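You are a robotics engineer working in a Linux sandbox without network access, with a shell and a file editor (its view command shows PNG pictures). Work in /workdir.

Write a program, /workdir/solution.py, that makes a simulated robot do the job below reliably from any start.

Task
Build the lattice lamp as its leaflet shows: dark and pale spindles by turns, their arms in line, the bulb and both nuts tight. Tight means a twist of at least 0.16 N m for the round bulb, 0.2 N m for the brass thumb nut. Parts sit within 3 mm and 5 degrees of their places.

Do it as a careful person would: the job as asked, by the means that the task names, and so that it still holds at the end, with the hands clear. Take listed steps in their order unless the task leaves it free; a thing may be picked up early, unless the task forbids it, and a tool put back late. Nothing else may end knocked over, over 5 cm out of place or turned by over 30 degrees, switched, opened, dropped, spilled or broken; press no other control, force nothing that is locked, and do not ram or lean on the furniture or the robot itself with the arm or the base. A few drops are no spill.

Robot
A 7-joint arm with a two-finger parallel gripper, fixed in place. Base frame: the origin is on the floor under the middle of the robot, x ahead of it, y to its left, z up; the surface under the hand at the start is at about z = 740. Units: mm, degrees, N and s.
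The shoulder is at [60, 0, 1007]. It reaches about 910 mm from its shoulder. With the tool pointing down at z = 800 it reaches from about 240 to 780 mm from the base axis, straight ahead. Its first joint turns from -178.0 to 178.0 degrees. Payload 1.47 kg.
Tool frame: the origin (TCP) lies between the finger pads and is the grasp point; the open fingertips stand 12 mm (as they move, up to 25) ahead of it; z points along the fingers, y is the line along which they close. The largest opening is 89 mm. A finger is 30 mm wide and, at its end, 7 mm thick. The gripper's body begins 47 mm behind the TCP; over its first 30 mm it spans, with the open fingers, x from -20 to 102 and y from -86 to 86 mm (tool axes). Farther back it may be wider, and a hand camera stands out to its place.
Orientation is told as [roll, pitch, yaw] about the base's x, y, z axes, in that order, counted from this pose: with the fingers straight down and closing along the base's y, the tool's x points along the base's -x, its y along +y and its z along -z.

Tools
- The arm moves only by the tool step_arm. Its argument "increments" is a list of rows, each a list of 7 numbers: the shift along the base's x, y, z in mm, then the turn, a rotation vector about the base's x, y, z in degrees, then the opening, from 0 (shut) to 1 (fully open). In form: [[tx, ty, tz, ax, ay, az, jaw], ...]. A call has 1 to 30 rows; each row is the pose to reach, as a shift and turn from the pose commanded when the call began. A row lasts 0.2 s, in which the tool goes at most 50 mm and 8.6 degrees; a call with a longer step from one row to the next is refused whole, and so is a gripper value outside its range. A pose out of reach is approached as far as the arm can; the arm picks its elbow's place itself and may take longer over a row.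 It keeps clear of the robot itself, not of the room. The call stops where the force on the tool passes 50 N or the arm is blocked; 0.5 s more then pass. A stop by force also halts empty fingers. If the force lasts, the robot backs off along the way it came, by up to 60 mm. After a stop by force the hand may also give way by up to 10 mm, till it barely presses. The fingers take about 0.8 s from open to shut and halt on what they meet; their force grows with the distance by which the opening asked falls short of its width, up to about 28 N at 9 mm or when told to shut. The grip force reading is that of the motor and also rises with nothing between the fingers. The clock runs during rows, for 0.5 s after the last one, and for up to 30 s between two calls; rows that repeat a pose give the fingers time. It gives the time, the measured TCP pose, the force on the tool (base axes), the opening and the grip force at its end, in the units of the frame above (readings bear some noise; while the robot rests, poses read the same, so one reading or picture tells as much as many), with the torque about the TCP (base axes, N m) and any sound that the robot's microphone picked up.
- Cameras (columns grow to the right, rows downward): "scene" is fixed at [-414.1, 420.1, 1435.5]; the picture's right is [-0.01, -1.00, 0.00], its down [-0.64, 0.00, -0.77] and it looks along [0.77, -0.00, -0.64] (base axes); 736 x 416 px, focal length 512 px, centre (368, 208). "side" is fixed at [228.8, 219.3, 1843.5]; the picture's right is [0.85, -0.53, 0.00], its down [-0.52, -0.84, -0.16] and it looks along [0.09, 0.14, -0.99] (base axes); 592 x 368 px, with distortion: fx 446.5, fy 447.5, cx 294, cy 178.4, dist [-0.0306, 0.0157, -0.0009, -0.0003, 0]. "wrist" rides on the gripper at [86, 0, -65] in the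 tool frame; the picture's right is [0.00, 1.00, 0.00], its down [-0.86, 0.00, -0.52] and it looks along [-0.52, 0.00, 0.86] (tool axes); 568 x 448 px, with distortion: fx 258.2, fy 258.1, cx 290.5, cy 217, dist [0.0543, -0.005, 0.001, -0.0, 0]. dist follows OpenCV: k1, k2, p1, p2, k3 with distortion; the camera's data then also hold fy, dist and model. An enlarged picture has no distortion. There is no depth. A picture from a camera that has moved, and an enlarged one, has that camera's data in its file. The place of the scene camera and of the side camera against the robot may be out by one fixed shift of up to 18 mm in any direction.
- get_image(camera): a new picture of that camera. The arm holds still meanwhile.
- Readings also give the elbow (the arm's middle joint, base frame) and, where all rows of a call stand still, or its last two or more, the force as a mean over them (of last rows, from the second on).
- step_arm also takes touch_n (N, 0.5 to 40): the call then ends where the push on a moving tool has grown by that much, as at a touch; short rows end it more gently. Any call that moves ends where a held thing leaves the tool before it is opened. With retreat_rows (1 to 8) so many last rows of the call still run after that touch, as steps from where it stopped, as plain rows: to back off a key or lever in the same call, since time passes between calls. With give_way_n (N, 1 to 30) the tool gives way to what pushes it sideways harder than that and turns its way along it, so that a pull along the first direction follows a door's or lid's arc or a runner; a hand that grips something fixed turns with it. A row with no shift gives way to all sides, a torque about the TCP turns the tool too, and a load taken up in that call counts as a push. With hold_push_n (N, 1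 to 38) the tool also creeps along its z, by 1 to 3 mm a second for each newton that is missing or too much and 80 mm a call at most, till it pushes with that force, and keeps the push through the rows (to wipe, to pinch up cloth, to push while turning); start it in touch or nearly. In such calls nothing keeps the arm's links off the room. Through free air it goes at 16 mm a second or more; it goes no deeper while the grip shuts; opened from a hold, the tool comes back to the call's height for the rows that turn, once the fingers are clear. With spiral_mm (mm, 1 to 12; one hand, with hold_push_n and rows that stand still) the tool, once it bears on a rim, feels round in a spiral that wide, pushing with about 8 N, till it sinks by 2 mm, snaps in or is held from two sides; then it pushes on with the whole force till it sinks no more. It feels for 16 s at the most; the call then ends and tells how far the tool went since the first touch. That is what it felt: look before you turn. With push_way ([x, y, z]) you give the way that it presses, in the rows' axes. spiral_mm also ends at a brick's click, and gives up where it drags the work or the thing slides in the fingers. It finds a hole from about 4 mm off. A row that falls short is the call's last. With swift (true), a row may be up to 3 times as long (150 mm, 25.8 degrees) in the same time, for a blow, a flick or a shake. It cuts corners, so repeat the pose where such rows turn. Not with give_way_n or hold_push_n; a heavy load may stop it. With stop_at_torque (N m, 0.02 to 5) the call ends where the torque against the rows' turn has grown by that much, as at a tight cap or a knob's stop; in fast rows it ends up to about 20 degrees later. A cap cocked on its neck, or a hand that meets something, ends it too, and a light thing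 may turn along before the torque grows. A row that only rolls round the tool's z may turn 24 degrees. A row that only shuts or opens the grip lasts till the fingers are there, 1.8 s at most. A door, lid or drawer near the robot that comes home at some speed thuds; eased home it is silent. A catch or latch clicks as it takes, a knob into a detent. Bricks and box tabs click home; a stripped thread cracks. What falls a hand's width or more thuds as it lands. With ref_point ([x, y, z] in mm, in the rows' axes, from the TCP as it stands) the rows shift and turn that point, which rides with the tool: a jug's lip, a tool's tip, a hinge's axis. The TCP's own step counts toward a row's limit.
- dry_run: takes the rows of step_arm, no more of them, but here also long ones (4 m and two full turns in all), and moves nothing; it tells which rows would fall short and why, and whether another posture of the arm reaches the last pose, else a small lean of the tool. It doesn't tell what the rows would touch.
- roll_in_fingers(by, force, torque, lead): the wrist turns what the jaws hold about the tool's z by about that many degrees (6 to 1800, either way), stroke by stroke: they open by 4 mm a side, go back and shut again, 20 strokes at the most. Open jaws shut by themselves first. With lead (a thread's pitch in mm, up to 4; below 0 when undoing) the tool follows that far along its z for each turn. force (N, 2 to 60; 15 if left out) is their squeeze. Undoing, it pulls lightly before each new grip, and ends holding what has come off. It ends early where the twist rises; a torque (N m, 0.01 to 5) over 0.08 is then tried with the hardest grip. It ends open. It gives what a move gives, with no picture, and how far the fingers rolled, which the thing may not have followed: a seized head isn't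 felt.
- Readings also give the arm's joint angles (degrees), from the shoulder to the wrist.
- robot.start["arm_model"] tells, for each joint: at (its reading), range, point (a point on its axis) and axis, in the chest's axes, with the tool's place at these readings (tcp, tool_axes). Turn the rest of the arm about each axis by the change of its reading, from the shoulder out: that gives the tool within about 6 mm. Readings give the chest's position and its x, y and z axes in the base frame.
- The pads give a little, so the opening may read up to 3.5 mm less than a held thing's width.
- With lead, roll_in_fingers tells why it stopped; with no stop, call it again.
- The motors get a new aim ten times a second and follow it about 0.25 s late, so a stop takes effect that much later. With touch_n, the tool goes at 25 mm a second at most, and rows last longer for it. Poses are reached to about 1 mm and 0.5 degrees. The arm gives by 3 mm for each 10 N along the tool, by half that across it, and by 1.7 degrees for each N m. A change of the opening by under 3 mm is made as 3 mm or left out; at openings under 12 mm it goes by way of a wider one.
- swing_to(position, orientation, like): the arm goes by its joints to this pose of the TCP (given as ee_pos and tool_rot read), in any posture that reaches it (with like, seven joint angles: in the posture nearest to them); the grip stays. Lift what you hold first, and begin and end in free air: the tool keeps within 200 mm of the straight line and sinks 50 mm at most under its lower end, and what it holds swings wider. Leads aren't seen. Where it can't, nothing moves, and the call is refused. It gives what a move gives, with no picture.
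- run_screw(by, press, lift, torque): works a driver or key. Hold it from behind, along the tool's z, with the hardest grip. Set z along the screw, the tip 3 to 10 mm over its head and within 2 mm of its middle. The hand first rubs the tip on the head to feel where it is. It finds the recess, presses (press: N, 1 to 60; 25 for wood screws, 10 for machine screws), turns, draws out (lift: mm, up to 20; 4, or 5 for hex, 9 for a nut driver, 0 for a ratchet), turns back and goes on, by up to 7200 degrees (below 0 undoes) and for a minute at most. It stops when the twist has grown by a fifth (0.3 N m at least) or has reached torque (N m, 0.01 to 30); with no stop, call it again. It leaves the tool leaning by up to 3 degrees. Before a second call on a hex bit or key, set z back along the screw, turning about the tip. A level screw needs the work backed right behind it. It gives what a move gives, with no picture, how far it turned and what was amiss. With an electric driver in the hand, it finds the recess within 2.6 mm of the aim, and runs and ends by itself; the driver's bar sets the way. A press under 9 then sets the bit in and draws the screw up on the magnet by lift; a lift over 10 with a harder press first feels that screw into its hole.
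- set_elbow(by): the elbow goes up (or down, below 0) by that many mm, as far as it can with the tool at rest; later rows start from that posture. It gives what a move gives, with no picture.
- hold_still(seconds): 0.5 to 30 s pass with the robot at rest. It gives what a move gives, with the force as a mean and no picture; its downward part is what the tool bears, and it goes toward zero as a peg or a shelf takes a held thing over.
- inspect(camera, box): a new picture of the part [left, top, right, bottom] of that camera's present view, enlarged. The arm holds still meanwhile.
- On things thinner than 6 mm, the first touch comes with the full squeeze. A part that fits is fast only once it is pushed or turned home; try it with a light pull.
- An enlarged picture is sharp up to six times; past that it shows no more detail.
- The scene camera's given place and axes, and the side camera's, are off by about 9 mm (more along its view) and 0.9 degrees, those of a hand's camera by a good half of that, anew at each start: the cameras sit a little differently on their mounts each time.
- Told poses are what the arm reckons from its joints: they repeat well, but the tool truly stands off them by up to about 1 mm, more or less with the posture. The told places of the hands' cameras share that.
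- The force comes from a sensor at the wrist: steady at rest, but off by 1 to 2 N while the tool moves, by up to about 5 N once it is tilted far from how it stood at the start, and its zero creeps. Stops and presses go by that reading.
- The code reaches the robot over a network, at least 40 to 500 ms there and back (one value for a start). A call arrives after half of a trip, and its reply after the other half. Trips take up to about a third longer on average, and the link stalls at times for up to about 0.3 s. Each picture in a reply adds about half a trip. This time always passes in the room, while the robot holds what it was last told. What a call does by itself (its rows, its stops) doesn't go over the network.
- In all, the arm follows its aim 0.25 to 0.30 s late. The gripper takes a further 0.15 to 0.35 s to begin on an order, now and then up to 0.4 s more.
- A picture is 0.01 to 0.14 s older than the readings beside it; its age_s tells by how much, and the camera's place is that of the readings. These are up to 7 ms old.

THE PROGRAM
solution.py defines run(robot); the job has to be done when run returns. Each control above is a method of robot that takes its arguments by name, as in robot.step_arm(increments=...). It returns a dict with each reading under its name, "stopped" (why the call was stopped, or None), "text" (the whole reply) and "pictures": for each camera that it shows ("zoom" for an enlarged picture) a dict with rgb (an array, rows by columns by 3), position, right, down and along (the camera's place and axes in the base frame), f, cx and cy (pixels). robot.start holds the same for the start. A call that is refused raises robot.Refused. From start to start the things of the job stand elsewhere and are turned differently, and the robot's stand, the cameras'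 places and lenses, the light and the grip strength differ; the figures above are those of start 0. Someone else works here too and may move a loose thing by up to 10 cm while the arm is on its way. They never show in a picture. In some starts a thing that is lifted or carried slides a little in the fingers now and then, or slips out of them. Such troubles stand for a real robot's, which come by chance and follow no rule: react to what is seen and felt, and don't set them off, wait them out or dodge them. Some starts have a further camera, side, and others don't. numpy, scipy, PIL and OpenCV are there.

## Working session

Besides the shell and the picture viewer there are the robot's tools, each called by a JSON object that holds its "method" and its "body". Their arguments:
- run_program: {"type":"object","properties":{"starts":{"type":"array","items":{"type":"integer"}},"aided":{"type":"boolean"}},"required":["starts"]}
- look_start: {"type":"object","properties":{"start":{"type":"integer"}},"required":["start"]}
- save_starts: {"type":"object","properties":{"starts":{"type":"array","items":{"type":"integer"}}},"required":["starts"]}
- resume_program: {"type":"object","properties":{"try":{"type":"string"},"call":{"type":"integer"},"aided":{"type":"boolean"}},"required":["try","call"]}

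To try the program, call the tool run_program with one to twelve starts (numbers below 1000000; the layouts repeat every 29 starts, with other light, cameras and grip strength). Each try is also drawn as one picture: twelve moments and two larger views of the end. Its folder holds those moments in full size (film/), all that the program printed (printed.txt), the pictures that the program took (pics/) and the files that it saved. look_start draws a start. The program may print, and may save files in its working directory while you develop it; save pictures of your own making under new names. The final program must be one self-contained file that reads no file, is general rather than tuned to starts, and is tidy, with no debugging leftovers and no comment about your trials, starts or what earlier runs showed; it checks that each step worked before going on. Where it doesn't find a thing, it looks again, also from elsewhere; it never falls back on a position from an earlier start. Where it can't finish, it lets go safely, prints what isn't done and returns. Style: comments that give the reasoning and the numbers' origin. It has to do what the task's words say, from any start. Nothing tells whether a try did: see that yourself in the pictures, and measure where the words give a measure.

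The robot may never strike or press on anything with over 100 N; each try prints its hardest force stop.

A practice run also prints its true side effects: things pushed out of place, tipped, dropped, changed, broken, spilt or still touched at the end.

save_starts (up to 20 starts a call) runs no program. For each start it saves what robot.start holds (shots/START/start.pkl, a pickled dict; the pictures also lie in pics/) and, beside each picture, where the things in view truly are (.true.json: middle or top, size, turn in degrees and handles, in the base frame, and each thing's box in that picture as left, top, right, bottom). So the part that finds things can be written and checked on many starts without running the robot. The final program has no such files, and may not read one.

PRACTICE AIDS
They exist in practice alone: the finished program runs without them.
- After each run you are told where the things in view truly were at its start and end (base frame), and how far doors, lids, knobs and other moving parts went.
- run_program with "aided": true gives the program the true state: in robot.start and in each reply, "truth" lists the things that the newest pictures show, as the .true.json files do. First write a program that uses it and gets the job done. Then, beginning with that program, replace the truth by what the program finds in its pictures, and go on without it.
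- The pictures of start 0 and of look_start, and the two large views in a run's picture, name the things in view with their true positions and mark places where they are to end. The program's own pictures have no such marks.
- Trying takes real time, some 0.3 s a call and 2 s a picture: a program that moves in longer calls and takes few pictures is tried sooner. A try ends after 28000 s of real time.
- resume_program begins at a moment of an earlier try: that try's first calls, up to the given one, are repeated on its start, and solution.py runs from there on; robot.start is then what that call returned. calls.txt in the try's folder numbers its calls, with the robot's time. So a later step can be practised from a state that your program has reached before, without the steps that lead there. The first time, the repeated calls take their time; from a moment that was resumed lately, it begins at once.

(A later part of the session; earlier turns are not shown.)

```bash
cd /workdir && cat src/45_grips.py src/50_arm.py
```

```text
# ---------------------------------------------------------------------------
# Ways to hold the parts, and the room that the hand needs.
# ---------------------------------------------------------------------------
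def hand_pose(place, heading, tilt=0.):
    """Tool pose with the camera's side toward the heading; a positive tilt lowers that side."""
    return shift(*place) @ turn('z', heading) @ turn('y', tilt) @ turn('x', 180.)


class Grip:
    """The tool's pose in a part's frame.

    The point lies on the pads, 'depth' behind the tips and 'aside' toward the camera.  A final grip
    is one that the part may be built in with; the others only serve to stand it up within reach."""

    def __init__(self, point, width, depth, tilt, heading=0., aside=0., cost=0., final=True):
        self.tool = hand_pose(point, heading, tilt) @ shift(-aside, 0., depth - fingertip(width))
        self.point, self.width, self.tilt, self.final = point, width, tilt, final
        self.gap = width + (10. if width > 6 else 4.)       # the opening before and after; the panel has little room
        self.cost = cost + (tilt / 40.) ** 2 * .5 + abs(aside) / 16.


@functools.lru_cache(None)
def grips(kind):
    if 'spindle' in kind:
        # Flat on the block the pads fix the arms' line; on the top bead and collar they leave the heading free.
        found = [Grip((0, 0, 40), 17.5, 10, tilt) for tilt in range(-50, 51, 10)]
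        found += [Grip((0, 0, 40), 17.5, 4, tilt, cost=.4) for tilt in range(-20, 21, 10)]
        found += [Grip((0, 0, 60), 16.6, 6, tilt, heading, np.clip(tilt / 3.5, -9, 9), .5, False)
                  for tilt in (-45, -30, -15, 15, 30, 45) for heading in range(30, 151, 15)]
        found += [Grip((0, 0, 64), 16.6, 4, tilt, 90, -np.sign(tilt) * aside, 1., False)
                  for tilt, aside in ((60, 8), (-60, 8), (75, 6), (-75, 6), (90, 0), (-90, 0))]
    elif kind == 'post':
        found = [Grip((0, 0, 44), 23.6, 16, tilt) for tilt in range(-60, 61, 10)]
        found += [Grip((0, 0, 51), 23.6, 6, tilt, aside=-np.sign(tilt) * 8, cost=.5) for tilt in (-75, -60, -45, 45, 60, 75)]
    elif kind == 'bulb':
        found = [Grip((0, 0, 55.6), 44.8, 12, tilt, final=tilt == 0) for tilt in range(-48, 49, 12)]
    elif kind == 'nut':
        found = [Grip((0, 0, 7), 26., 4.5, tilt, cost=1.5 * abs(tilt)) for tilt in (0, -1.5, 1.5, -3, 3)]
        found += [Grip((0, 0, 9), 26., 3, tilt, aside=np.sign(tilt) * 8, final=False) for tilt in (-30, 30)]
    elif kind == 'panel':
        # Behind the top rail the fingers only have room upright, between the crest and a nut.  There the
        # camera stands out beyond the panel's end and sees its foot.
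        found = [Grip((70, 0, 143.5), 3., 6, 0)]
        found += [Grip((x, 0, 138), 3., 11, tilt, cost=abs(x - 30) / 150, final=False)
                  for x in (-76, -40, 0, 40, 76) for tilt in range(-75, 76, 15)]
    else:
        found = [Grip((x, 0, 3 + 16 * np.sin(np.radians(abs(tilt)))), 28., 0, tilt, cost=abs(x) / 30)
                 for x in range(-60, 61, 15) for tilt in range(-30, 31, 15)]
    body = hand_points(0)[1]
    return [grip for grip in found if SHAPES[kind].distance(apply(grip.tool, body)).min() > 5.]


@functools.lru_cache(None)
def symmetries(kind):
    """The moves after which a part looks and fits as before."""
    turns = [turn('z', angle) for angle in range(0, 360, 15 if kind in ('post', 'bulb', 'nut') else 180)]
    if kind == 'post' or 'spindle' in kind:
        middle = shift(*SHAPES[kind].centre)
        turns += [middle @ turn('y', 180.) @ inverse(middle) @ T for T in turns]
    return np.array(turns)


@functools.lru_cache(None)
def hand_points(opening):
    """Points on the fingers, and on the rest of the hand up to the wrist, in the tool's frame."""
    wrist = Lathe([(50, -295), (50, -185)])
    return tuple(thinned(np.vstack([apply(solid.at, solid.skin(step)) for solid in solids]), .8 * step)
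                 for solids, step in ((finger_boxes(opening), 4.5), (HAND_BODY + [wrist], 8.)))


class Relief:
    """The height of whatever stands on the table, widened by a few margins.

    Nothing is taken to be hollow underneath, so a pose that is clear can be left straight up."""
    CELL = 1.25
    MARGINS = (2., 4., 8., 15.)

    def __init__(self, things):
        P = np.vstack([apply(thing.pose, thing.shape.skin) for thing in things])
        self.corner = P[:, :2].min(axis=0) - 30.
        cells = ((P[:, :2] - self.corner) / self.CELL).astype(int)
        heights = np.zeros(cells.max(axis=0) + 24, np.int16)
        np.maximum.at(heights, tuple(cells.T), np.round(10 * (P[:, 2] - TABLE)).astype(np.int16))
        self.maps = [cv2.dilate(heights, cv2.getStructuringElement(cv2.MORPH_ELLIPSE, (2 * round(m / self.CELL) + 1,) * 2))
                     for m in self.MARGINS]

    def room(self, poses, points):
        """For each pose, the widest margin that the points keep; 0 where they touch."""
        poses = np.asarray(poses, np.float32)
        room = np.zeros(len(poses))
        for first in range(0, len(poses), 200):
            T = poses[first:first + 200]
            x, y, z = (T[:, :3, :3] @ points.T.astype(np.float32) + T[:, :3, 3:]).transpose(1, 0, 2)
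            rows, columns = (np.clip((v - np.float32(c)) / self.CELL, 0, n - 1).astype(np.int32)
                             for v, c, n in zip((x, y), self.corner, self.maps[0].shape))
            cells = rows * self.maps[0].shape[1] + columns
            for margin, heights in zip(self.MARGINS, self.maps):
                over = (z - heights.ravel()[cells] / np.float32(10)).min(axis=1) - TABLE
                room[first:first + 200][over > margin / 2] = margin
        return room

    def crowding(self, poses, points):
        """A cost for each pose that grows as its margin shrinks."""
        room = self.room(poses, points)
        return np.where(room > 0, 6. / np.maximum(room, 1.) - .4, np.inf)


# ---------------------------------------------------------------------------
# Moving the arm.
# ---------------------------------------------------------------------------
TOOL_DOWN = turn('y', 180.)     # the pose that told orientations are counted from
FULL_OPENING = 89.
SPAN = 646.     # from shoulder to wrist, with the elbow still bent by 10 degrees


class Arm:
    """The robot's controls in terms of tool poses."""

    def __init__(self, robot):
        self.robot = robot
        self.jaw, self.elbow_roll = 1., 0.
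        self.note(robot.start)
        self.aim, self.free_force = self.pose, np.zeros(3)
        model = robot.start['arm_model']
        self.shoulder = np.array(robot.start['chest position']) + model['point'][0]
        self.camera = Camera(robot.start['pictures']['wrist'], self.pose)

    def note(self, reply):
        self.reply = reply
        self.pose = shift(*reply['ee_pos'])
        self.pose[:3, :3] = Rotation.from_euler('xyz', reply['tool_rot'], degrees=True).as_matrix()
        self.pose = self.pose @ TOOL_DOWN
        self.opening = reply['gripper_width']
        self.force, self.torque = np.array(reply['wrist_force']), np.array(reply['ft_torque'])
        self.joints = np.array(reply['joint angles'])
        return reply['stopped']

    def rest(self):
        """Let the arm settle, which takes it longer than a call lasts, and read where it is.

        Rows count from the pose last commanded, which the joints' steps of 0.1 degrees miss by up to
        0.5 mm.  So that aim is kept track of, and drawn only part of the way to each reading."""
        self.note(self.robot.hold_still(seconds=.5))
        miss = untwist(inverse(self.aim) @ self.pose)
        if np.linalg.norm(self.force - self.free_force) < 4:
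            self.aim = self.aim @ twist(miss * (.4 if np.linalg.norm(miss[:3]) < 1.3 else .8))

    def view(self, picture):
        return View(picture, self.pose, self.opening, self.camera)

    def wide(self):
        self.rest()
        return self.view(self.robot.get_image(camera='wrist')['pictures']['wrist'])

    def zoom(self, points, margin=12.):
        """An enlarged picture of the points and so many mm around them."""
        self.rest()
        camera = self.camera
        local = apply(inverse(self.pose @ camera.mount @ camera.error), points)
        scale = camera.f / np.maximum(local[:, 2:], 20.)
        uv = camera.middle + scale * local[:, :2]
        low, high = np.clip([(uv - scale * margin).min(axis=0), (uv + scale * margin).max(axis=0)], 0, camera.size)
        size = camera.size * np.clip(((high - low) / camera.size).max(), .2, 1.)
        corner = np.clip((low + high - size) / 2, 0, camera.size - size)
        box = [int(v) for v in np.r_[corner, corner + size]]
        return self.view(self.robot.inspect(camera='wrist', box=box)['pictures']['zoom'])

    def posture(self, T):
        """Wrist point, forearm direction, distance from the shoulder, wrist bend and roll, elbow up.

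        From the arm's model: upper arm 298, forearm 351 with its axis 12.7 degrees off the line
        to the elbow, and a wrist that lies 247 behind the TCP and 76 beside the tool's axis."""
        z, x = T[..., :3, 2], T[..., :3, 0]
        wrist = knuckle = T[..., :3, 3] - 247 * z
        for _ in range(5):
            line = wrist - self.shoulder
            span = np.linalg.norm(line, axis=-1)
            corner = np.arccos(np.clip((span ** 2 + 351 ** 2 - 298 ** 2) / (2 * 351 * span), -1, 1))
            pitch = (np.arcsin(line[..., 2] / span) - corner - np.radians(12.7))[..., None]
            forearm = np.cos(pitch) * unit(line * [1, 1, 0]) + np.sin(pitch) * UP
            cos = (forearm * z).sum(axis=-1)
            outward = np.cross(z, unit(np.cross(UP, line)))
            across = forearm - cos[..., None] * z
            forward = (across * outward).sum(axis=-1)
            # As the wrist straightens and bends back, the arm keeps to the plane of shoulder and tool.
            beside = unit(across + np.maximum(.4 - forward, 0.)[..., None] * outward)
            wrist = knuckle - 76 * beside
        roll = np.arctan2((np.cross(beside, x) * z).sum(axis=-1), (beside * x).sum(axis=-1))
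        return wrist, forearm, span, np.degrees(np.arctan2(forward, cos)), np.degrees(roll)

    def strain(self, T):
        """A cost for each pose that grows toward the arm's limits and is endless beyond them."""
        wrist, forearm, span, bend, roll = self.posture(T)
        sideways = np.degrees(np.arcsin(np.clip((T[..., :3, 2] * unit(np.cross(UP, forearm))).sum(axis=-1), -1, 1)))
        near = np.minimum(*(np.linalg.norm((P - self.shoulder)[..., :2], axis=-1) for P in (wrist, T[..., :3, 3])))
        # Each limit with the stretch before it over which the cost rises to 1.
        limits = [(span, SPAN, 28.), (np.abs(roll), 181., 35.), (-bend, 10., 45.), (bend, 135., 20.),
                  (np.abs(sideways), 80., 45.), (-near, -170., 70.)]
        return sum(np.where(value < limit, np.maximum(1 - (limit - value) / stretch, 0.), np.inf)
                   for value, limit, stretch in limits)

    def polar(self, T):
        """A pose as bearing and distance from the first joint, height, the tool's lean (2) and its roll."""
        line = T[:3, 3] - self.shoulder
        R = turn('z', -bearing(line))[:3, :3] @ T[:3, :3]
        axis = np.cross(-UP, R[:, 2])
        lean = unit(axis) * angle_between(-UP, R[:, 2])
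        upright = Rotation.from_rotvec(-lean, degrees=True).as_matrix() @ R
        return np.array([bearing(line), np.hypot(*line[:2]), T[2, 3], lean[0], lean[1], -bearing(upright[:, 0])])

    def from_polar(self, v):
        lean = twist(np.r_[0, 0, 0, np.radians(v[3:5]), 0])
        return (shift(*self.shoulder[:2], v[2]) @ turn('z', v[0]) @ shift(v[1]) @ lean
                @ turn('z', -v[5]) @ turn('x', 180.))

    def arc(self, start, end):
        """Poses round the first joint; the roll takes the way that the last joint allows."""
        a, b = self.polar(start), self.polar(end)
        a[5] = self.joints[6] + wrap(a[5] - self.joints[6])
        roll = self.posture(end)[4]
        b[5] = roll + wrap(b[5] - roll)
        fine = [self.from_polar(a + t * (b - a)) for t in np.linspace(0, 1, 9)]
        count = 8 * max(self.steps(p, q, 42., 7.5) for p, q in zip(fine, fine[1:]))
        return [self.from_polar(a + t * (b - a)) for t in np.linspace(0, 1, int(count) + 2)[1:]]

    @staticmethod
    def steps(start, end, mm, degrees):
        change = untwist(inverse(start) @ end)
        return max(np.linalg.norm(change[:3]) / mm, np.degrees(np.linalg.norm(change[3:])) / degrees)

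    def line(self, start, end, mm=35.):
        count = int(self.steps(start, end, mm, min(7.5, mm / 3))) + 1
        spin = untwist(inverse(start) @ end) * [0, 0, 0, 1, 1, 1]
        return [shift(*t * (end[:3, 3] - start[:3, 3])) @ start @ twist(t * spin)
                for t in np.linspace(0, 1, count + 1)[1:]]

    def rows(self, poses, origin):
        return [[float(v) for v in np.r_[T[:3, 3] - origin[:3, 3],
                                         np.degrees(untwist(T @ inverse(origin))[3:]), self.jaw]] for T in poses]

    def command(self, control, **arguments):
        """Run one of the controls that choose their own way; tells why it stopped."""
        stopped = self.note(getattr(self.robot, control)(**arguments))
        self.aim = self.pose
        return stopped

    def follow(self, poses, **options):
        """Go through the poses; tells why the arm stopped, if it did."""
        while poses:
            # A call's turn is kept under half a turn, where rotation vectors flip.
            count = 1
            while count < min(len(poses), 30) and self.steps(self.aim, poses[count], 1e9, 150.) < 1:
                count += 1
            stopped = self.note(self.robot.step_arm(increments=self.rows(poses[:count], self.aim), **options))
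            lost = stopped or 'hold_push_n' in options or self.steps(poses[count - 1], self.pose, 10., 4.) > 1
            self.aim = self.pose if lost else poses[count - 1]
            if stopped:
                return stopped
            poses = poses[count:]
        return None

    def glide(self, target, mm=35., **options):
        return self.follow(self.line(self.aim, target, mm), **options)

    def raise_elbow(self):
        """The arm's model holds with the elbow on top; it drifts from there on long ways."""
        roll = self.joints[2]
        if 20 < abs(roll) < 160 and abs(roll - self.elbow_roll) > 15 and abs(self.joints[1]) > 12:
            self.command('set_elbow', by=200)
            self.elbow_roll = self.joints[2]

    def untwist_shoulder(self):
        """Swing to the same tool pose with the third joint back at its middle; needs free air."""
        like = [bearing(self.pose[:3, 3] - self.shoulder), 0., 0., self.joints[3], 0., *self.joints[5:]]
        with contextlib.suppress(self.robot.Refused):       # then the arm works on as it is
            self.command('swing_to', position=self.reply['ee_pos'], orientation=self.reply['tool_rot'],
                         like=[float(angle) for angle in like])

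    def set_opening(self, width):
        self.jaw = float(np.clip(width / FULL_OPENING, 0., 1.))
        return self.follow([self.aim])
```

```bash
cd /workdir && cat src/60_plan.py
```

```text
# ---------------------------------------------------------------------------
# Choosing grips and ways.
# ---------------------------------------------------------------------------
REGRASP = 4.    # the cost of standing a part up and taking it anew
Plan = collections.namedtuple('Plan', 'cost thing grip source goal base final')


class Planner:
    """Rates tool poses by the arm's reach and the hand's room."""

    def __init__(self, arm, table):
        self.arm, self.table = arm, table
        self.failures = collections.Counter()       # added costs of the grips that went wrong on a thing

    def costs(self, relief, tools, gap, rise):
        """For tool poses that are come to from so far above."""
        cost = np.maximum(self.arm.strain(tools), self.arm.strain(shift(z=rise) @ tools))
        fingers, body = hand_points(round(gap) - 2)
        wrist, forearm = self.arm.posture(tools)[:2]
        ball = np.vstack([circle(70., -20., 25.)[0], circle(45., -60., 25.)[0]])
        at_wrist = np.tile(np.eye(4), (len(tools), 1, 1))
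        at_wrist[:, :3, 3] = wrist
        for poses, points, weight in ((tools, fingers, .5), (tools, body, 1.5), (at_wrist, ball, 1.5)):
            open_ = np.isfinite(cost)
            cost[open_] += weight * relief.crowding(poses[open_], points)
        return cost

    def turning(self, tools):
        """Of poses that are much alike, the one with the least turn from the hand's present pose wins."""
        return .06 * (3 - (tools[..., :3, :3] * self.arm.pose[:3, :3]).sum(axis=(-1, -2)))

    def rate(self, relief, kind, pose, options, rise, skews=(0.,)):
        """For each grip its least cost on a part at this pose, and the part's pose as the grip would have it.

        That is one of its symmetric poses, or one that is a little skew: the pads square a loose part."""
        holds = np.array([[grip.tool @ shift(z=fingertip(grip.width)) @ turn('x', skew) @ shift(z=-fingertip(grip.width))
                           for skew in skews] for grip in options])
        tools = ((pose @ symmetries(kind))[:, None] @ holds[:, None]).reshape(len(options), -1, 4, 4)
        cost = self.costs(relief, tools.reshape(-1, 4, 4), max(grip.gap for grip in options), rise)
        cost = cost.reshape(len(options), -1) + np.where(tools[..., 2, 2] < -.2, 0., np.inf)
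        cost += .5 * (np.degrees(np.arccos(np.clip(-tools[..., 2, 2], -1, 1))) / 50.) ** 2
        cost += self.turning(tools) + np.resize(np.abs(skews) / 2., cost.shape[1])
        return cost.min(axis=1), np.array([T[k] @ inverse(grip.tool) for T, k, grip in zip(tools, cost.argmin(axis=1), options)])

    def has_room(self, thing, tool, gap):
        relief = Relief(self.table.others(thing))
        return all(relief.room([tool], points)[0] > 0 for points in hand_points(round(gap) - 4))

    def stations(self, thing, relief, bare=False):
        """Places where a part can be stood up and taken anew, each with a cost, its base and a list of poses."""
        table, holes, spots = self.table, [], []
        if 'spindle' in thing.kind:
            holes = [(rack, apply(rack.pose, [x, 0, 20 - TENON])) for rack in table.all('rack') for x in RACK_HOLES]
        elif thing.kind == 'bulb':
            holes = [(holder, apply(holder.pose, [0, 0, HOLDER_FLOOR])) for holder in table.all('holder')]
        elif thing.kind == 'panel' and not bare:
            return [(0., stand, [stand.pose @ shift(z=STAND_FLOOR)]) for stand in table.all('stand')]
        holes = [(base, p) for base, p in holes if not bare
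                 and all(other.shape.distance(apply(inverse(other.pose), p + 18 * UP)) > 12 for other in table.others(thing, base))]
        if thing.kind != 'bulb' or bare:
            spots = grid(700., 35.) + [*self.arm.shoulder[:2], TABLE]
            spots = spots[table.on_top(spots) > thing.shape.radius + 40]
            ring = np.vstack([circle(r, 9., 12.)[0] for r in spaced(0., min(thing.shape.solids[0].half[0], 25.) + 25, 12.)])
            spots = [(None, p) for p in spots[relief.room([shift(*p) for p in spots], ring) >= 15]]

        def handy(place):
            return (abs(np.linalg.norm((place[1] - self.arm.shoulder)[:2]) - 470)
                    + .3 * np.linalg.norm(place[1] - thing.centre))

        def fitting(p):
            turns = range(0, 180, 15) if len(symmetries(thing.kind)) < 24 else (0,)
            poses = np.array([shift(*p) @ turn('z', yaw) for yaw in turns])
            if thing.shape.radius > 100:
                poses = poses[relief.room(shift(z=9.) @ poses, thing.shape.skin) >= 15]
            return list(poses)

        # A spindle on the bare table stands on a tenon 7 mm across, so holes go first.
        found = []
        for extra, places in ((0., holes), (4. * ('spindle' in thing.kind), spots)):
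            stations = ((extra, base, fitting(p)) for base, p in sorted(places, key=handy))
            found += itertools.islice((station for station in stations if station[2]), 3)
        return found

    def plan(self, thing, goal, base, rise):
        """The best way to get the thing to the goal: at once, or else first to a station."""
        relief = Relief(self.table.others(thing))
        options = grips(thing.kind)
        own = np.array([grip.cost + self.failures[thing, grip] for grip in options])
        take, sources = self.rate(relief, thing.kind, thing.pose, options, 50., (0., 5., -5.))
        put, goals = np.full(len(options), np.inf), np.zeros_like(sources)
        final = np.flatnonzero([grip.final for grip in options])
        put[final], goals[final] = self.rate(relief, thing.kind, goal, [options[k] for k in final], rise)
        k = (own + take + put).argmin()
        best = Plan((own + take + put)[k], thing, options[k], sources[k], goals[k], base, True)
        first, second = (np.argsort(own + cost)[:count] for cost, count in ((take, 10), (put, 4)))
        least = REGRASP + (own + take).min() + (own + put).min()
        for extra, station, poses in self.stations(thing, relief, thing.kind == 'panel') if least < best.cost else ():
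            for pose in poses if least + extra < best.cost else ():
                via, places = self.rate(relief, thing.kind, pose, [options[k] for k in np.r_[first, second]], 50.)
                down, on = (own + take)[first] + via[:len(first)], (own + put)[second] + via[len(first):]
                cost, k = REGRASP + extra + down.min() + on.min(), first[down.argmin()]
                if cost < best.cost:
                    best = Plan(cost, thing, options[k], sources[k], places[down.argmin()], station, False)
        return best

    def aside(self, thing, grip, bare):
        """The best way to stand the held part down, if wished on the bare table."""
        relief, plans = Relief(self.table.others(thing)), []
        for extra, station, poses in self.stations(thing, relief, bare):
            for pose in poses:
                cost, goal = self.rate(relief, thing.kind, pose, [grip], 50.)
                plans.append(Plan(extra + cost[0], thing, grip, None, goal[0], station, False))
        return min(plans, key=lambda plan: plan.cost, default=None)

    def footing(self, panel, holds):
        """A pose on the bare table in which the panel can be held by each of these grips."""
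        relief = Relief(self.table.others(panel))
        poses = np.array([pose @ flip for _, _, station in self.stations(panel, relief, True)
                          for pose in station for flip in symmetries('panel')])
        cost = sum(self.costs(relief, poses @ grip.tool, grip.gap, 50.) for grip in holds)
        return poses[(cost + self.turning(poses @ holds[0].tool)).argmin()]

    def vantages(self, spot, distance, count):
        """Tool poses from which the camera looks down at a spot on a slant, from sides far apart."""
        sides = np.arange(0., 360., 15.)
        eyes = [shift(*spot) @ turn('z', side) @ turn('y', slant) @ shift(z=distance) @ turn('x', 180.) @ turn('z', roll)
                for side in sides for slant in (45., 35.) for roll in range(0, 360, 30)]
        tools = np.array(eyes) @ inverse(self.arm.camera.mount)
        cost = self.costs(Relief(self.table.things), tools, FULL_OPENING, 0.) + 2 * (1 + tools[:, 2, 2])
        cost, tools = cost.reshape(len(sides), -1), tools.reshape(len(sides), -1, 4, 4)
        chosen, least = [], cost.min(axis=1)
        while len(chosen) < count and np.isfinite(least.min()):
            chosen.append(least.argmin())
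            apart = np.abs(wrap(sides - sides[chosen[-1]]))
            least = least + np.where(apart < 20, np.inf, 60. / np.maximum(apart, 1.))
        outward = bearing(spot - self.arm.shoulder)
        return [tools[k, cost[k].argmin()] for k in sorted(chosen, key=lambda k: (sides[k] - outward) % 360)]

    def within_reach(self, poses):
        """The poses, drawn toward the first joint where they are too far out."""
        poses = np.array(poses)
        for _ in range(80):
            far = self.arm.posture(poses)[2] > SPAN
            poses[far, :2, 3] -= 3. * unit(poses[far, :2, 3] - self.arm.shoulder[:2])
        return list(poses)

    def way(self, target, held=None):
        """Legs from here to the target: up, round the first joint and down, as low as is safe."""
        arm, relief = self.arm, Relief(self.table.others(held))
        points = np.vstack(hand_points(round(arm.opening)))
        if held:
            points = np.vstack([points, thinned(apply(inverse(arm.pose) @ held.pose, held.shape.skin), 4.)])
        ways = []
        level = max(arm.pose[2, 3], target[2, 3])
        for height in [None] + list(np.arange(level, max(level + 1, TABLE + 440.), 20.)):
            a, b = (T if height is None else shift(z=height - T[2, 3]) @ T for T in (arm.pose, target))
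            legs = [self.within_reach(leg) for leg in (arm.line(arm.pose, a), arm.arc(a, b), arm.line(b, target))]
            legs[-1][-1] = target
            poses = [arm.pose] + sum(legs, [])
            fine = [T for p, q in zip(poses, poses[1:]) for T in arm.line(p, q, 11.)]
            cost = np.minimum(relief.crowding(fine, points), 50.).sum()
            ways.append((cost + .01 * ((height or level - 20.) - level), legs))
            if cost < .1:
                break
        return min(ways, key=lambda way: way[0])[1]
```

```bash
cd /workdir && cat src/70_work.py
```

```text
# ---------------------------------------------------------------------------
# Handling the parts.
# ---------------------------------------------------------------------------
class Hitch(Exception):
    """A step did not go as expected, at the hand or else at the given spot."""

    def __init__(self, text, spot=None):
        super().__init__(text)
        self.spot = spot


LOOKOUT = TABLE + 340.      # clears the leaflet, the tallest thing
# Level offsets at which a hole is felt for; the chamfers catch a part from about 1 mm off.
TAPS = np.vstack([np.zeros((1, 3)), circle(1.4, 0., 1.5)[0][::2], circle(2.8, 0., 1.6)[0]])


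def squared(seen, planned):
    """A part's pose in the closed hand: the pads centre it, and leave it its place and lean in their plane."""
    change = untwist(seen @ inverse(planned))
    return twist(change * [1, 0, 1, 0, 1, 0]) @ planned


def twin(kind, pose, like):
    """Of the poses in which a part looks as in this one, the nearest to the other."""
    alike = pose @ symmetries(kind)
    return alike[(alike[:, :3, :3] * like[:3, :3]).sum(axis=(1, 2)).argmax()]


def play(thing):
    """How freely a look from the grip's side may move a part; it shows the panel edge on only."""
    if thing.kind == 'panel':
        return doubt([.05, 2., .05, .5, .02, .5], thing.pose)
    return LEVEL if thing.lean < 20 else FREE


class Worker:
    """Looks for things, takes them and puts them down."""

    def __init__(self, robot):
        self.robot = robot
        self.arm = Arm(robot)
        self.table = Table(self.arm.camera)
        self.planner = Planner(self.arm, self.table)
        self.held = self.grip = self.in_hand = None
        self.sweeps = 0
        scene = robot.start['pictures']['scene']        # the fixed camera is aimed at the work
        eye, along = np.array(scene['position']), np.array(scene['along'])
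        self.middle = eye + along * (TABLE - eye[2]) / along[2]

    def rise(self):
        """Straight up, to above everything on the table."""
        arm = self.arm
        arm.follow(self.planner.within_reach(arm.line(arm.pose, shift(z=max(0., LOOKOUT - arm.pose[2, 3])) @ arm.pose)))
        arm.raise_elbow()
        self.track()

    def travel(self, target, loosely=False):
        arm = self.arm
        if abs(arm.joints[2]) > 85:
            # At 420 mm from the first joint the upper arm stands upright, so it can turn on the spot.
            self.go(arm.from_polar(arm.polar(arm.pose) * [1, 0, 0, 0, 0, 1] + [0, 420., LOOKOUT + 70., 0, 0, 0]))
            arm.untwist_shoulder()
        self.go(target)
        self.check('the pose is out of reach' if arm.steps(arm.pose, target, 5., 3.) > 1 and not loosely else None)

    def go(self, target):
        arm = self.arm
        arm.raise_elbow()
        self.track()
        for leg in self.planner.way(target, self.held):
            if len(leg) > 1 or arm.steps(arm.pose, leg[0], 1., .5) > 1:
                self.check(arm.follow(leg))
        arm.raise_elbow()

    def track(self):
        if self.held:
            self.held.pose = self.arm.pose @ self.in_hand

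    def check(self, stopped):
        """Raise a hitch if a move was cut short or the part is out of the hand."""
        self.track()
        if self.held and (self.arm.opening < max(self.grip.width - 5., 1.) or 'left' in (stopped or '')):
            self.table.things.remove(self.held)
            self.held = None
            raise Hitch('the part slipped out')
        if stopped:
            raise Hitch(stopped)

    def sweep(self):
        """Pictures of the whole table from two arcs round the robot, each time from a little elsewhere."""
        arm, views = self.arm, []
        middle = bearing(self.middle - arm.shoulder) + (0, 6, -4)[self.sweeps % 3]
        self.sweeps += 1
        self.rise()
        arm.set_opening(FULL_OPENING)
        for azimuth, distance, heading in ([(14 * k - 9, 400., 90) for k in range(-4, 5)]
                                           + [(11 * k + 6, 590., -90) for k in range(5, -6, -1)]):
            lookout = hand_pose((distance, 0., LOOKOUT), heading, -15.)
            arm.follow(arm.arc(arm.pose, shift(*arm.shoulder[:2]) @ turn('z', middle + azimuth) @ lookout))
            views.append(arm.wide())
        return views

    def study(self, spot, reach, count):
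        """Enlarged pictures of a spot's surroundings from several sides."""
        views = []
        self.rise()
        self.arm.set_opening(FULL_OPENING)
        for pose in self.planner.vantages(spot, 330., count):
            self.travel(pose, loosely=True)
            views.append(self.arm.zoom([spot], reach))
        return views

    def survey(self):
        """Find the plinth, learn from it how the camera sits, and find all else."""
        arm, table = self.arm, self.table
        while not table.plinth:
            if self.sweeps == 3:
                raise Hitch('the plinth is not to be seen')
            views = self.sweep()
            table.find_plinth(views, self.middle)
        table.things = [table.plinth]
        fingers = []
        for opening in (50., 20.):
            arm.set_opening(opening)
            fingers.append(arm.zoom(apply(arm.pose, finger_outline(50.).ends.reshape(-1, 3)), 8.))
        table.calibrate(views, fingers)
        table.recognise(views, table.plinth.centre, 720.)
        self.search(KIT)

    def search(self, kinds):
        """Look for what is missing: closely where the pictures gave a hint of it, then on the whole table."""
        table = self.table
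        for sweep in (False, True):
            if sweep and any(map(table.missing, kinds)):
                views = self.sweep()
                table.follow_plinth(views)
                table.review(views, table.plinth.centre, 620.)
            for spot in table.hints(kinds):
                if any(map(table.missing, kinds)):
                    table.recognise(self.study(spot, 110., 4), spot, 130.)

    def picture(self, thing, margin):
        return self.arm.zoom(apply(thing.pose, thing.shape.skin), margin)

    def confirm(self, thing, views):
        """Raise a hitch, and forget the thing, if the pictures do not show it."""
        if match(thing, views, self.table.others(thing))[0] < .45:
            self.table.things.remove(thing)
            self.table.refuted.append(thing)
            raise Hitch('the part is not where it was', thing.centre)

    def look(self, thing):
        """Fit a loose thing from close by."""
        table, view = self.table, self.picture(thing, 12.)
        if thing.kind == 'panel':
            fit(thing, [view], table.others(thing), play(thing))
        else:
            table.settle(thing, [view], 5.)
        if 'spindle' in thing.kind and thing.lean < 20:
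            table.find_arms(thing, [view])
        self.confirm(thing, [view])
        return view

    def take(self, plan, view):
        """Come down on a part, look once more and lift it."""
        arm, thing, grip = self.arm, plan.thing, plan.grip
        tool = plan.source @ grip.tool
        self.planner.failures[thing, grip] += 1.5       # should it come to this part again, another grip is tried
        self.check(arm.glide(shift(z=50) @ tool))
        self.check(arm.glide(tool, 5., touch_n=6.))
        close = self.picture(thing, 8.)
        fit(thing, [view, close], self.table.others(thing), play(thing), (1.5, 1., .6, .4, .3))
        self.confirm(thing, [view, close])
        arm.set_opening(0.)
        arm.rest()
        if abs(arm.opening - grip.width) > min(3.2, grip.width - 1.):
            raise Hitch('the fingers did not close on the part')
        source = twin(thing.kind, thing.pose, plan.source)
        self.held, self.grip, self.in_hand = thing, grip, squared(inverse(arm.pose) @ source, inverse(grip.tool))
        self.check(arm.glide(shift(z=20) @ arm.aim, 5., touch_n=12.))
        self.check(arm.glide(shift(z=30) @ arm.aim, 15.))
        if self.table.over_plinth(source[:3, 3]):
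            self.rise()

    def look_in_hand(self, view):
        """See whether the part has slid between the pads."""
        thing, tool = self.held, self.arm.pose
        self.track()
        others = self.table.others(thing)
        expected = match(thing, [view], others)[0]
        trial, pivot = Thing(thing.kind, thing.pose), tool @ shift(z=fingertip(self.grip.width) - 12.)
        best_of(trial, [pivot @ turn('y', lean) @ inverse(pivot) @ thing.pose for lean in range(-12, 13, 2)],
                grid(8., 1.)[:, [0, 2, 1]] @ tool[:3, :3].T, [view], others, .8)
        fit(trial, [view], others, doubt([2., .1, 2., .1, 3., .1], tool), (1.2, .7, .5, .4, .3, .3))
        found = match(trial, [view], others)[0]
        if found > expected + .12:
            self.in_hand = inverse(tool) @ trial.pose
            self.track()
        if max(found, expected) < .4:
            raise Hitch('the part sits askew in the hand')

    def look_along_panel(self, view):
        """Of the held panel the camera sees one narrow end; where that stops tells how it has turned in the fingers."""
        panel = self.held
        self.track()
        others, pivot = self.table.others(panel), panel.pose @ shift(*self.grip.point)
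        fit(panel, [view], others, doubt([.02, 1.5, .02, 1., .02, .02], panel.pose), (2., 1.2, .7, .5, .4, .3))
        heights = np.arange(-70., 70., .5)
        end = apply(panel.pose, np.outer(heights, UP) + [panel.shape.solids[0].half[0], 0, 0])
        tone = sample(view.tone, view.project(end)[0])
        amber = np.linalg.norm((tone - np.median(tone[heights > 45], axis=0)) / [.35, .1, .18], axis=1) < 1.
        foot = end[np.cumsum(amber - .5).argmin()]
        angles = np.arange(-10., 10., .1)
        poses = [pivot @ turn('y', angle) @ inverse(pivot) @ panel.pose for angle in angles]
        corners = view.project(np.array([apply(pose, [panel.shape.solids[0].half[0], 0, 0]) for pose in poses]))[0]
        panel.pose = poses[np.linalg.norm(corners - view.project(foot)[0], axis=1).argmin()]
        self.in_hand = inverse(self.arm.pose) @ panel.pose

    def carry(self, plan, height):
        """Bring the held part this high over its goal and look at both; gives the goal as then seen."""
        arm, thing, base, goal = self.arm, self.held, plan.base, plan.goal
        self.travel(shift(z=height) @ goal @ inverse(self.in_hand))
        foot = thing.shape.skin[thing.shape.skin[:, 2] < 1.]
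        view = arm.zoom(np.vstack([apply(thing.pose, thing.shape.skin), apply(shift(z=-28.) @ thing.pose, foot)]), 14.)
        self.check(None)
        if thing.kind != 'panel':
            self.look_in_hand(view)
        elif self.grip.final:
            self.look_along_panel(view)
        if base:
            relative = inverse(base.pose) @ goal
            share, count = self.table.refit(base, [view], doubt([1., 1., .3, .05, .05, .2]))
            if share < .35 and count > 40:
                raise Hitch('the place is not where it was')
            goal = base.pose @ relative
        if not self.planner.has_room(thing, goal @ inverse(self.in_hand), self.grip.gap):
            raise Hitch('as the part now sits, the hand has no room')
        return goal

    def press(self, tool, mm, force):
        """Go to the pose until the part touches; tells how far above the pose that was."""
        stopped = self.arm.glide(tool, mm, touch_n=force)
        self.check(None if 'as much as was asked' in (stopped or '') else stopped)
        return self.arm.pose[2, 3] - tool[2, 3]

    def enter(self, tool, entry):
        """Bring the part 4.5 mm into a hole that it meets so far above the tool's pose; gives that pose, corrected.

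        The arm gives 3 mm for 10 N, so a part that misses bears on the rim with 15 N at most."""
        arm = self.arm
        self.press(shift(z=entry + 4.) @ tool, 5., 6.)
        force, torque = arm.force, arm.torque
        for tap in TAPS:
            if tap.any():
                self.check(arm.follow([shift(z=entry + 3.) @ aimed, shift(*tap[:2], entry + 3.) @ tool]))
            aimed = shift(*tap) @ tool
            for _ in range(4):
                above = self.press(shift(z=entry - 4.5) @ aimed, 1.5, 14.)
                push = arm.force - force
                end_caught = self.held.shape.radius > 100 and abs((arm.torque - torque) @ tool[:3, 1]) > .25
                if above < 1.4 and push[2] < 3.5 and not end_caught:
                    return aimed
                if np.linalg.norm(push[:2]) < 1.:
                    break
                aimed = shift(*.8 * unit(push[:2])) @ aimed       # the chamfer pushes toward the hole's middle
        raise Hitch('the part does not go in')

    def lower(self, goal, entries):
        """Bring the held part down to the goal, through each hole that it meets on the way."""
        arm, tool = self.arm, goal @ inverse(self.in_hand)
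        self.check(arm.glide(shift(z=arm.pose[2, 3] - tool[2, 3]) @ tool, 10.))
        for entry in entries:
            tool = self.enter(tool, entry)
        if arm.pose[2, 3] - tool[2, 3] > 7:
            self.press(shift(z=4.) @ tool, 5., 8.)
        force = arm.force
        for depth in (2., 4.5, 7.):
            if self.press(shift(z=-depth) @ tool, 1.5, 9.) > depth + 2.5:
                raise Hitch('the part does not go home')
            if arm.force[2] - force[2] > 1.5 or arm.pose[2, 3] > tool[2, 3] + 1. - depth:
                break
        return arm.force - force

    def release(self, pose):
        """Let go of the part, which then has this pose, and back off."""
        arm = self.arm
        arm.set_opening(self.grip.gap)
        if self.held:
            self.held.pose, self.held = pose, None
        arm.glide(shift(z=15) @ arm.aim, 5.)
        arm.glide(shift(z=35) @ arm.aim, 15.)

    def stand(self, plan):
        """Stand the held part at a station."""
        entries = [TABLE + plan.base.shape.skin[:, 2].max() - plan.goal[2, 3]] if plan.base else []
        goal = self.carry(plan, sum(entries) + 20.)
        self.lower(goal, entries)
        self.release(goal)

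    def change_grip(self, grip):
        """Stand the panel on the table and move the fingers along it, open so little that they keep it upright."""
        arm, panel = self.arm, self.held
        pose = self.planner.footing(panel, (self.grip, grip))
        self.travel(shift(z=25.) @ pose @ inverse(self.in_hand))
        self.lower(pose, ())
        arm.set_opening(grip.gap)
        self.check(arm.glide(pose @ shift(self.grip.point[0] - grip.point[0], 0, -5.) @ grip.tool, 12.))
        self.check(arm.glide(pose @ grip.tool, 10.))
        arm.rest()
        arm.set_opening(0.)
        arm.rest()
        self.grip, self.in_hand = grip, squared(inverse(arm.pose) @ pose, inverse(grip.tool))
        self.check(arm.glide(shift(z=30) @ arm.aim, 8.))

    def set_down(self):
        """Be rid of the held part: at a station, or failing that by laying it on the bare table."""
        thing = self.held
        try:
            self.rise()
            plan = self.planner.aside(thing, self.grip, False)
            if plan and np.isfinite(plan.cost):
                self.stand(plan)
        except Hitch as hitch:
            print(f'setting the {thing.kind} aside: {hitch}')
        if self.held:
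            self.rise()
            plan = self.planner.aside(thing, self.grip, True)
            if not plan:
                raise Hitch('there is no room to lay the part down')
            tool = plan.goal @ inverse(self.in_hand)
            self.travel(shift(z=25.) @ tool, loosely=True)
            self.press(shift(z=-15.) @ tool, 3., 4.)
            self.release(plan.goal)
            self.table.things.remove(thing)     # it may topple, so it is looked for anew
```

```bash
cd /workdir && cat src/80_build.py
```

```text
# ---------------------------------------------------------------------------
# Building the lamp.
# ---------------------------------------------------------------------------
# A place gives a part's pose in the plinth's frame, the heights over it at which the part meets a hole
# or rod, and the pose against it in which the hand's work on the part ends.
Place = collections.namedtuple('Place', 'name kind pose entries before', defaults=((), np.eye(4)))
THREADS = {'bulb': (2.8, .16), 'nut': (1.25, .2)}       # lead, and the twist that the task asks for
PATIENCE = 7        # hitches at one place
MIDDLE_RAIL = shift(0, ROW, BAR_TOP + POST_LENGTH)


class Builder(Worker):
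    """Works through the leaflet."""

    def __init__(self, robot):
        super().__init__(robot)
        self.places = []
        self.tight = set()      # the names of the places whose thread was felt to be tight

    def read_leaflet(self):
        """The leaflet's steps in their order."""
        def away(x):
            return np.linalg.norm((apply(self.table.plinth.pose, [x, ROW, 0]) - self.arm.shoulder)[:2])

        # The hand leans away from the rods and toward the robot, so outer and far spindles go first.
        holes = sorted(range(-2, 3), key=lambda k: (abs(k) < 2, -away(k * PITCH)))
        rods = (('left', -ROD_X), ('right', ROD_X))
        places = [Place('bulb', 'bulb', shift(0, SOCKET_Y, 57.), (SOCKET_TOP - 63.7,), shift(z=6.7))]
        for level, rail_name, floor, colours in (('lower', 'middle rail', BAR_TOP, ('dark', 'pale')),
                                                 ('upper', 'top rail', MIDDLE_RAIL[2, 3] + 20, ('pale', 'dark'))):
            places += [Place(f'{level} {side} post', 'post', shift(x, ROW, floor), (ROD_TOP - floor,)) for side, x in rods]
            places += [Place(f'{level} spindle {k + 3}', colours[k % 2] + ' spindle',
                             shift(k * PITCH, ROW, floor - TENON), (TENON,)) for k in holes]
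            places.append(Place(rail_name, rail_name, shift(0, ROW, floor + POST_LENGTH),
                                (ROD_TOP - floor - POST_LENGTH, TENON)))
        places += [Place(f'{side} nut', 'nut', shift(x, ROW, 202.), (), shift(z=7.)) for side, x in rods]
        # The finger behind the top rail needs the panel leaning back, so it is let go 6 mm over the slot's floor.
        self.places = places + [Place('panel', 'panel', shift(0, SLOT_Y, SLOT_FLOOR), (SLOT_TOP - SLOT_FLOOR - 6.,),
                                      shift(z=10.) @ turn('x', -3.) @ shift(z=-4.))]

    def undone(self):
        return [place for place in self.places if all(thing.place != place.name for thing in self.table.things)]

    def layer(self, place):
        """The posts and spindles that stand free when this place's turn has come."""
        before = itertools.takewhile(lambda other: other is not place, self.places)
        return list(itertools.takewhile(lambda other: other.name.startswith(('lower', 'upper')), list(before)[::-1]))

    def goal(self, place):
        """What carries the place, and the part's pose there."""
        plinth = self.table.plinth
        if place.name.startswith('upper spindle'):
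            rail = self.table.all('middle rail')[0]
            return rail, twin(rail.kind, rail.pose, plinth.pose) @ inverse(MIDDLE_RAIL) @ place.pose
        return plinth, plinth.pose @ place.pose

    @staticmethod
    def hover(place):
        """The height over its goal at which a part is looked at: clear of its neighbours' arms, or of the rod."""
        return max(place.entries, default=0.) + (28. if 'spindle' in place.kind else 14.)

    def plan(self, place, things):
        """The best plan for getting one of the things into the place; any that lie on the plinth go first."""
        base, goal = self.goal(place)
        plans = [self.planner.plan(thing, goal @ place.before, base, self.hover(place)) for thing in things]
        plans = [plan for plan in plans if np.isfinite(plan.cost)]
        if not plans:
            raise Hitch('no grip has room', things[0].centre) if things else Hitch('no such part is to be seen')
        return min(plans, key=lambda plan: (not self.table.over_plinth(plan.thing.centre), plan.cost))

    def fetch(self, place):
        """Take a part for the place, planning anew on what a close look shows."""
        arm, table = self.arm, self.table
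        for panel in table.loose('panel') if place.kind == 'panel' else ():
            views = self.study(panel.centre, 130., 3)
            fit(panel, views, table.others(panel), FREE, (8., 6., 4., 3., 2.))
            table.find_lean(panel, views)
            self.confirm(panel, views)
        plan = self.plan(place, table.loose(place.kind))
        for _ in range(3):
            tool = plan.source @ plan.grip.tool
            arm.set_opening(plan.grip.gap + 3.)
            self.travel(shift(z=60) @ tool)
            view = self.look(plan.thing)
            plan = self.plan(place, [plan.thing])
            if arm.steps(tool, plan.source @ plan.grip.tool, 15., 12.) < 1 and plan.grip.gap < arm.opening + 1.:
                self.take(plan, view)
                return plan
        raise Hitch('the looks do not agree')

    def slot_in(self, goal):
        """The slot is barely longer than the panel, so one corner goes in first and is drawn to the slot's end."""
        arm = self.arm

        def at(along, height, tilt=3.):
            corner = goal @ shift(90.)
            return (shift(z=height) @ corner @ shift(along, across) @ turn('y', tilt) @ inverse(corner)
                    @ goal @ inverse(self.in_hand))

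        def resisted(tool, mm):
            self.press(tool, mm, 4.)
            arm.rest()
            return abs((arm.torque - torque) @ tool[:3, 1]) > .12 or arm.force[2] - force[2] > 2.

        # The slot's mouth lies 11 mm over the goal and takes the panel from 1.6 mm off; the stops at its ends reach to 7.
        for across in (0., 2., -2., 4., -4.):
            self.check(arm.glide(at(-7., 15.), 6.))
            arm.rest()
            force, torque = arm.force, arm.torque
            if not resisted(at(-7., 1.5), 1.5):
                break
            self.check(arm.glide(at(-7., 15.), 6.))
        else:
            raise Hitch('the panel does not go in')
        for along in np.arange(-4., 8., 1.2):
            if resisted(at(along, 1.5), 1.5):
                break
        if resisted(at(along - 1., 0., 0.), 1.5) and resisted(at(along - 2., 0., 0.), 1.5):
            raise Hitch('an end of the panel is caught')

    def put_panel(self, place, plan):
        """The panel can't be laid aside, so after a miss it is squared up on the table and brought anew."""
        for attempt in range(4):
            if attempt or not plan.final:
                self.change_grip(grips('panel')[0])
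            base, goal = self.goal(place)
            goal = self.planner.rate(Relief(self.table.others(self.held)), 'panel', goal @ place.before, [self.grip], 30.)[1][0]
            try:
                return self.slot_in(self.carry(plan._replace(base=base, goal=goal), self.hover(place)))
            except Hitch as hitch:
                if not self.held or attempt == 3:
                    raise
                print(f'{place.name}: {hitch}')
                self.rise()

    def centre_nut(self, goal):
        """Set the nut on the rod's tip, and follow the tip's push until it sits centred."""
        for _ in range(4):
            push = self.lower(goal, ())
            if np.linalg.norm(push[:2]) < 2.:
                return
            goal = shift(*.6 * unit(push[:2])) @ goal
            self.check(self.arm.glide(shift(z=3.) @ self.arm.pose, 2.))
        self.lower(goal, ())

    def tighten(self, place):
        """Screw the part in the fingers down until the wrist feels the twist, with some to spare."""
        lead, twist_asked = THREADS[place.kind]
        spare = 1.4
        for _ in range(int(10. / lead) + 3):        # the threads are 8 mm long
            stopped = self.arm.command('roll_in_fingers', by=360, force=15, torque=spare * twist_asked, lead=lead)
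            if 'rose to the torque' in (stopped or ''):
                self.tight.add(place.name)
                break
            if 'nothing' in (stopped or ''):
                break
            spare = 1.15 if stopped else spare

    def right_panel(self, place):
        """The panel was let go leaning back; a finger's back pushes its top edge forward until it stands on its foot.

        It tips upright by itself from 3 mm short, and the slot's front wall keeps it from rocking on."""
        arm, table, goal = self.arm, self.table, self.goal(place)[1]
        backward = goal[:3, 1]
        # Half the panel, a finger and half the opening; the fingertips reach 4 mm under the top edge.
        tool = shift(*(1.5 + 7. + arm.opening / 2) * backward + 8. * UP) @ twin('panel', goal, arm.pose @ self.in_hand) @ self.grip.tool
        for _ in range(3):
            arm.set_opening(self.grip.gap)
            self.travel(shift(*15. * backward + 25. * UP) @ tool)
            self.check(arm.glide(shift(*15. * backward) @ tool, 5., touch_n=4.))
            arm.glide(tool, .8, touch_n=4.)
            arm.rest()
            arm.glide(shift(*8. * backward + 8. * UP) @ tool, 2.)
            views = self.study(apply(goal, SHAPES['panel'].centre), 130., 3)
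            panel = self.sight(place, views)
            if not panel or panel.pose[:3, 2] @ backward < np.sin(np.radians(1.5)):
                break
        return views

    def install(self, place):
        """Get a part into the place and see that it sits there."""
        goal = self.goal(place)[1]
        started = [thing for thing in self.table.loose(place.kind)
                   if place.kind in THREADS and np.linalg.norm((thing.pose - goal)[:2, 3]) < 4.]
        if started:
            plan = self.plan(place, started)
            tool, self.grip = shift(z=(plan.thing.pose - plan.goal)[2, 3]) @ plan.goal @ plan.grip.tool, plan.grip
            self.arm.set_opening(plan.grip.gap)
            self.travel(shift(z=20.) @ tool)
            self.check(self.arm.glide(tool, 5., touch_n=6.))
        else:
            for _ in range(3):
                plan = self.fetch(place)
                if plan.final or place.kind == 'panel':
                    break
                self.stand(plan)
            else:
                raise Hitch('the part cannot be brought to a grip that fits')
            if place.kind == 'panel':
                self.put_panel(place, plan)
            elif place.kind == 'nut':
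                self.centre_nut(self.carry(plan, self.hover(place)))
            else:
                self.lower(self.carry(plan, self.hover(place)), place.entries)
        if place.kind in THREADS:
            self.tighten(place)
        plan.thing.pose = self.goal(place)[1]
        self.release(plan.thing.pose)
        views = self.right_panel(place) if place.kind == 'panel' else [self.picture(plan.thing, 10.)]
        if not self.judge(place, views):
            raise Hitch('the part is not seen to sit right')

    def sight(self, place, views):
        """The part at or near the place as the pictures show it, if they show one."""
        table, goal = self.table, self.goal(place)[1]
        thing = Thing(place.kind, goal)
        table.things = [other for other in table.things
                        if other.kind != thing.kind or np.linalg.norm(other.centre - thing.centre) > 20.]
        if place.kind == 'panel':
            table.find_lean(thing, views)
        else:
            best_of(thing, [goal], np.arange(0., 11., 1.5)[:, None] * UP, views, table.things, 1.)
            if 'spindle' in thing.kind and (len(views) > 1 or match(thing, views, table.things)[0] < .7):
                table.find_arms(thing, views)
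            spreads = [.3, .3, 3., .1, .1, .1] if place.kind in THREADS else [1.5, 1.5, 1.5, 1.5, 1.5, 5.]
            fit(thing, views, table.things, doubt(spreads))
        if match(thing, views, table.things)[0] < .5:
            return None
        table.things.append(thing)
        return thing

    def judge(self, place, views):
        """Tell whether a part sits right at the place; one that only sits near it counts as loose."""
        thing, goal = self.sight(place, views), self.goal(place)[1]
        if not thing:
            return False
        # Within the task's 3 mm and 5 degrees, less what the pictures may be out by.  The panel is
        # judged at its foot, as taking it out again would not cure a lean.
        mark, most = (np.zeros(3), 4.6) if place.kind == 'panel' else (thing.shape.centre, 3.2)
        seen = twin(thing.kind, thing.pose, goal)
        off = np.linalg.norm(apply(seen, mark) - apply(goal, mark))
        turned = angle_between(seen[:3, 0], goal[:3, 0]) if len(symmetries(thing.kind)) < 24 else 0.
        if off < 2.6 and max(turned, angle_between(seen[:3, 2], UP)) < most:
            if place.kind not in THREADS or place.name in self.tight:
                thing.place, thing.pose = place.name, goal
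        return bool(thing.place)

    def check_layer(self, rail):
        """Before a rail shuts them in, see that the posts and spindles still sit right."""
        views = self.study(apply(self.table.plinth.pose @ rail.pose, [0, 0, -25.]), 130., 2)
        if not all([self.judge(place, views) for place in self.layer(rail)]):
            raise Hitch('a part under it does not sit right')

    def recover(self, place, spot):
        """After a hitch: get clear with an empty hand, and see how things stand where it happened."""
        table = self.table
        self.empty_hand()
        at_lamp = table.over_plinth(spot, 60.)
        views = self.study(spot + 60. * at_lamp * UP, 170., 5)
        if at_lamp:
            table.follow_plinth(views)
            for other in self.layer(place) + [place]:
                self.judge(other, views)
        table.review(views, spot, 140.)     # things are moved by 100 mm at most
        self.search(PARTS)

    def empty_hand(self):
        if self.held:
            self.set_down()
        if not self.arm.jaw:
            self.arm.set_opening(self.arm.opening + 12.)
        self.rise()

    def build(self):
        """Work through the places; after a hitch, put things in order and go on from the first one undone."""
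        hitches = collections.Counter()
        upset = spot = None
        while self.undone() and max(hitches.values(), default=0) < PATIENCE:
            place = upset or self.undone()[0]
            try:
                if upset:
                    self.recover(place, spot)
                else:
                    if 'rail' in place.kind:
                        self.check_layer(place)
                    self.install(place)
                upset = None
            except (Hitch, self.robot.Refused) as hitch:
                print(f'{place.name}: {hitch}')
                hitches[place.name] += 1
                upset, spot = place, getattr(hitch, 'spot', None)
                spot = np.r_[(self.arm.pose[:3, 3] if spot is None else spot)[:2], TABLE + 20.]


def run(robot):
    builder = Builder(robot)
    try:
        builder.survey()
        builder.read_leaflet()
        builder.build()
        builder.empty_hand()
    except (Hitch, robot.Refused) as hitch:
        print(f'stopped: {hitch}')
    if not builder.places:
        print('nothing is built')
    elif builder.undone():
        print('not done: ' + ', '.join(place.name for place in builder.undone()))
    else:
        print('the lamp is built')
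```

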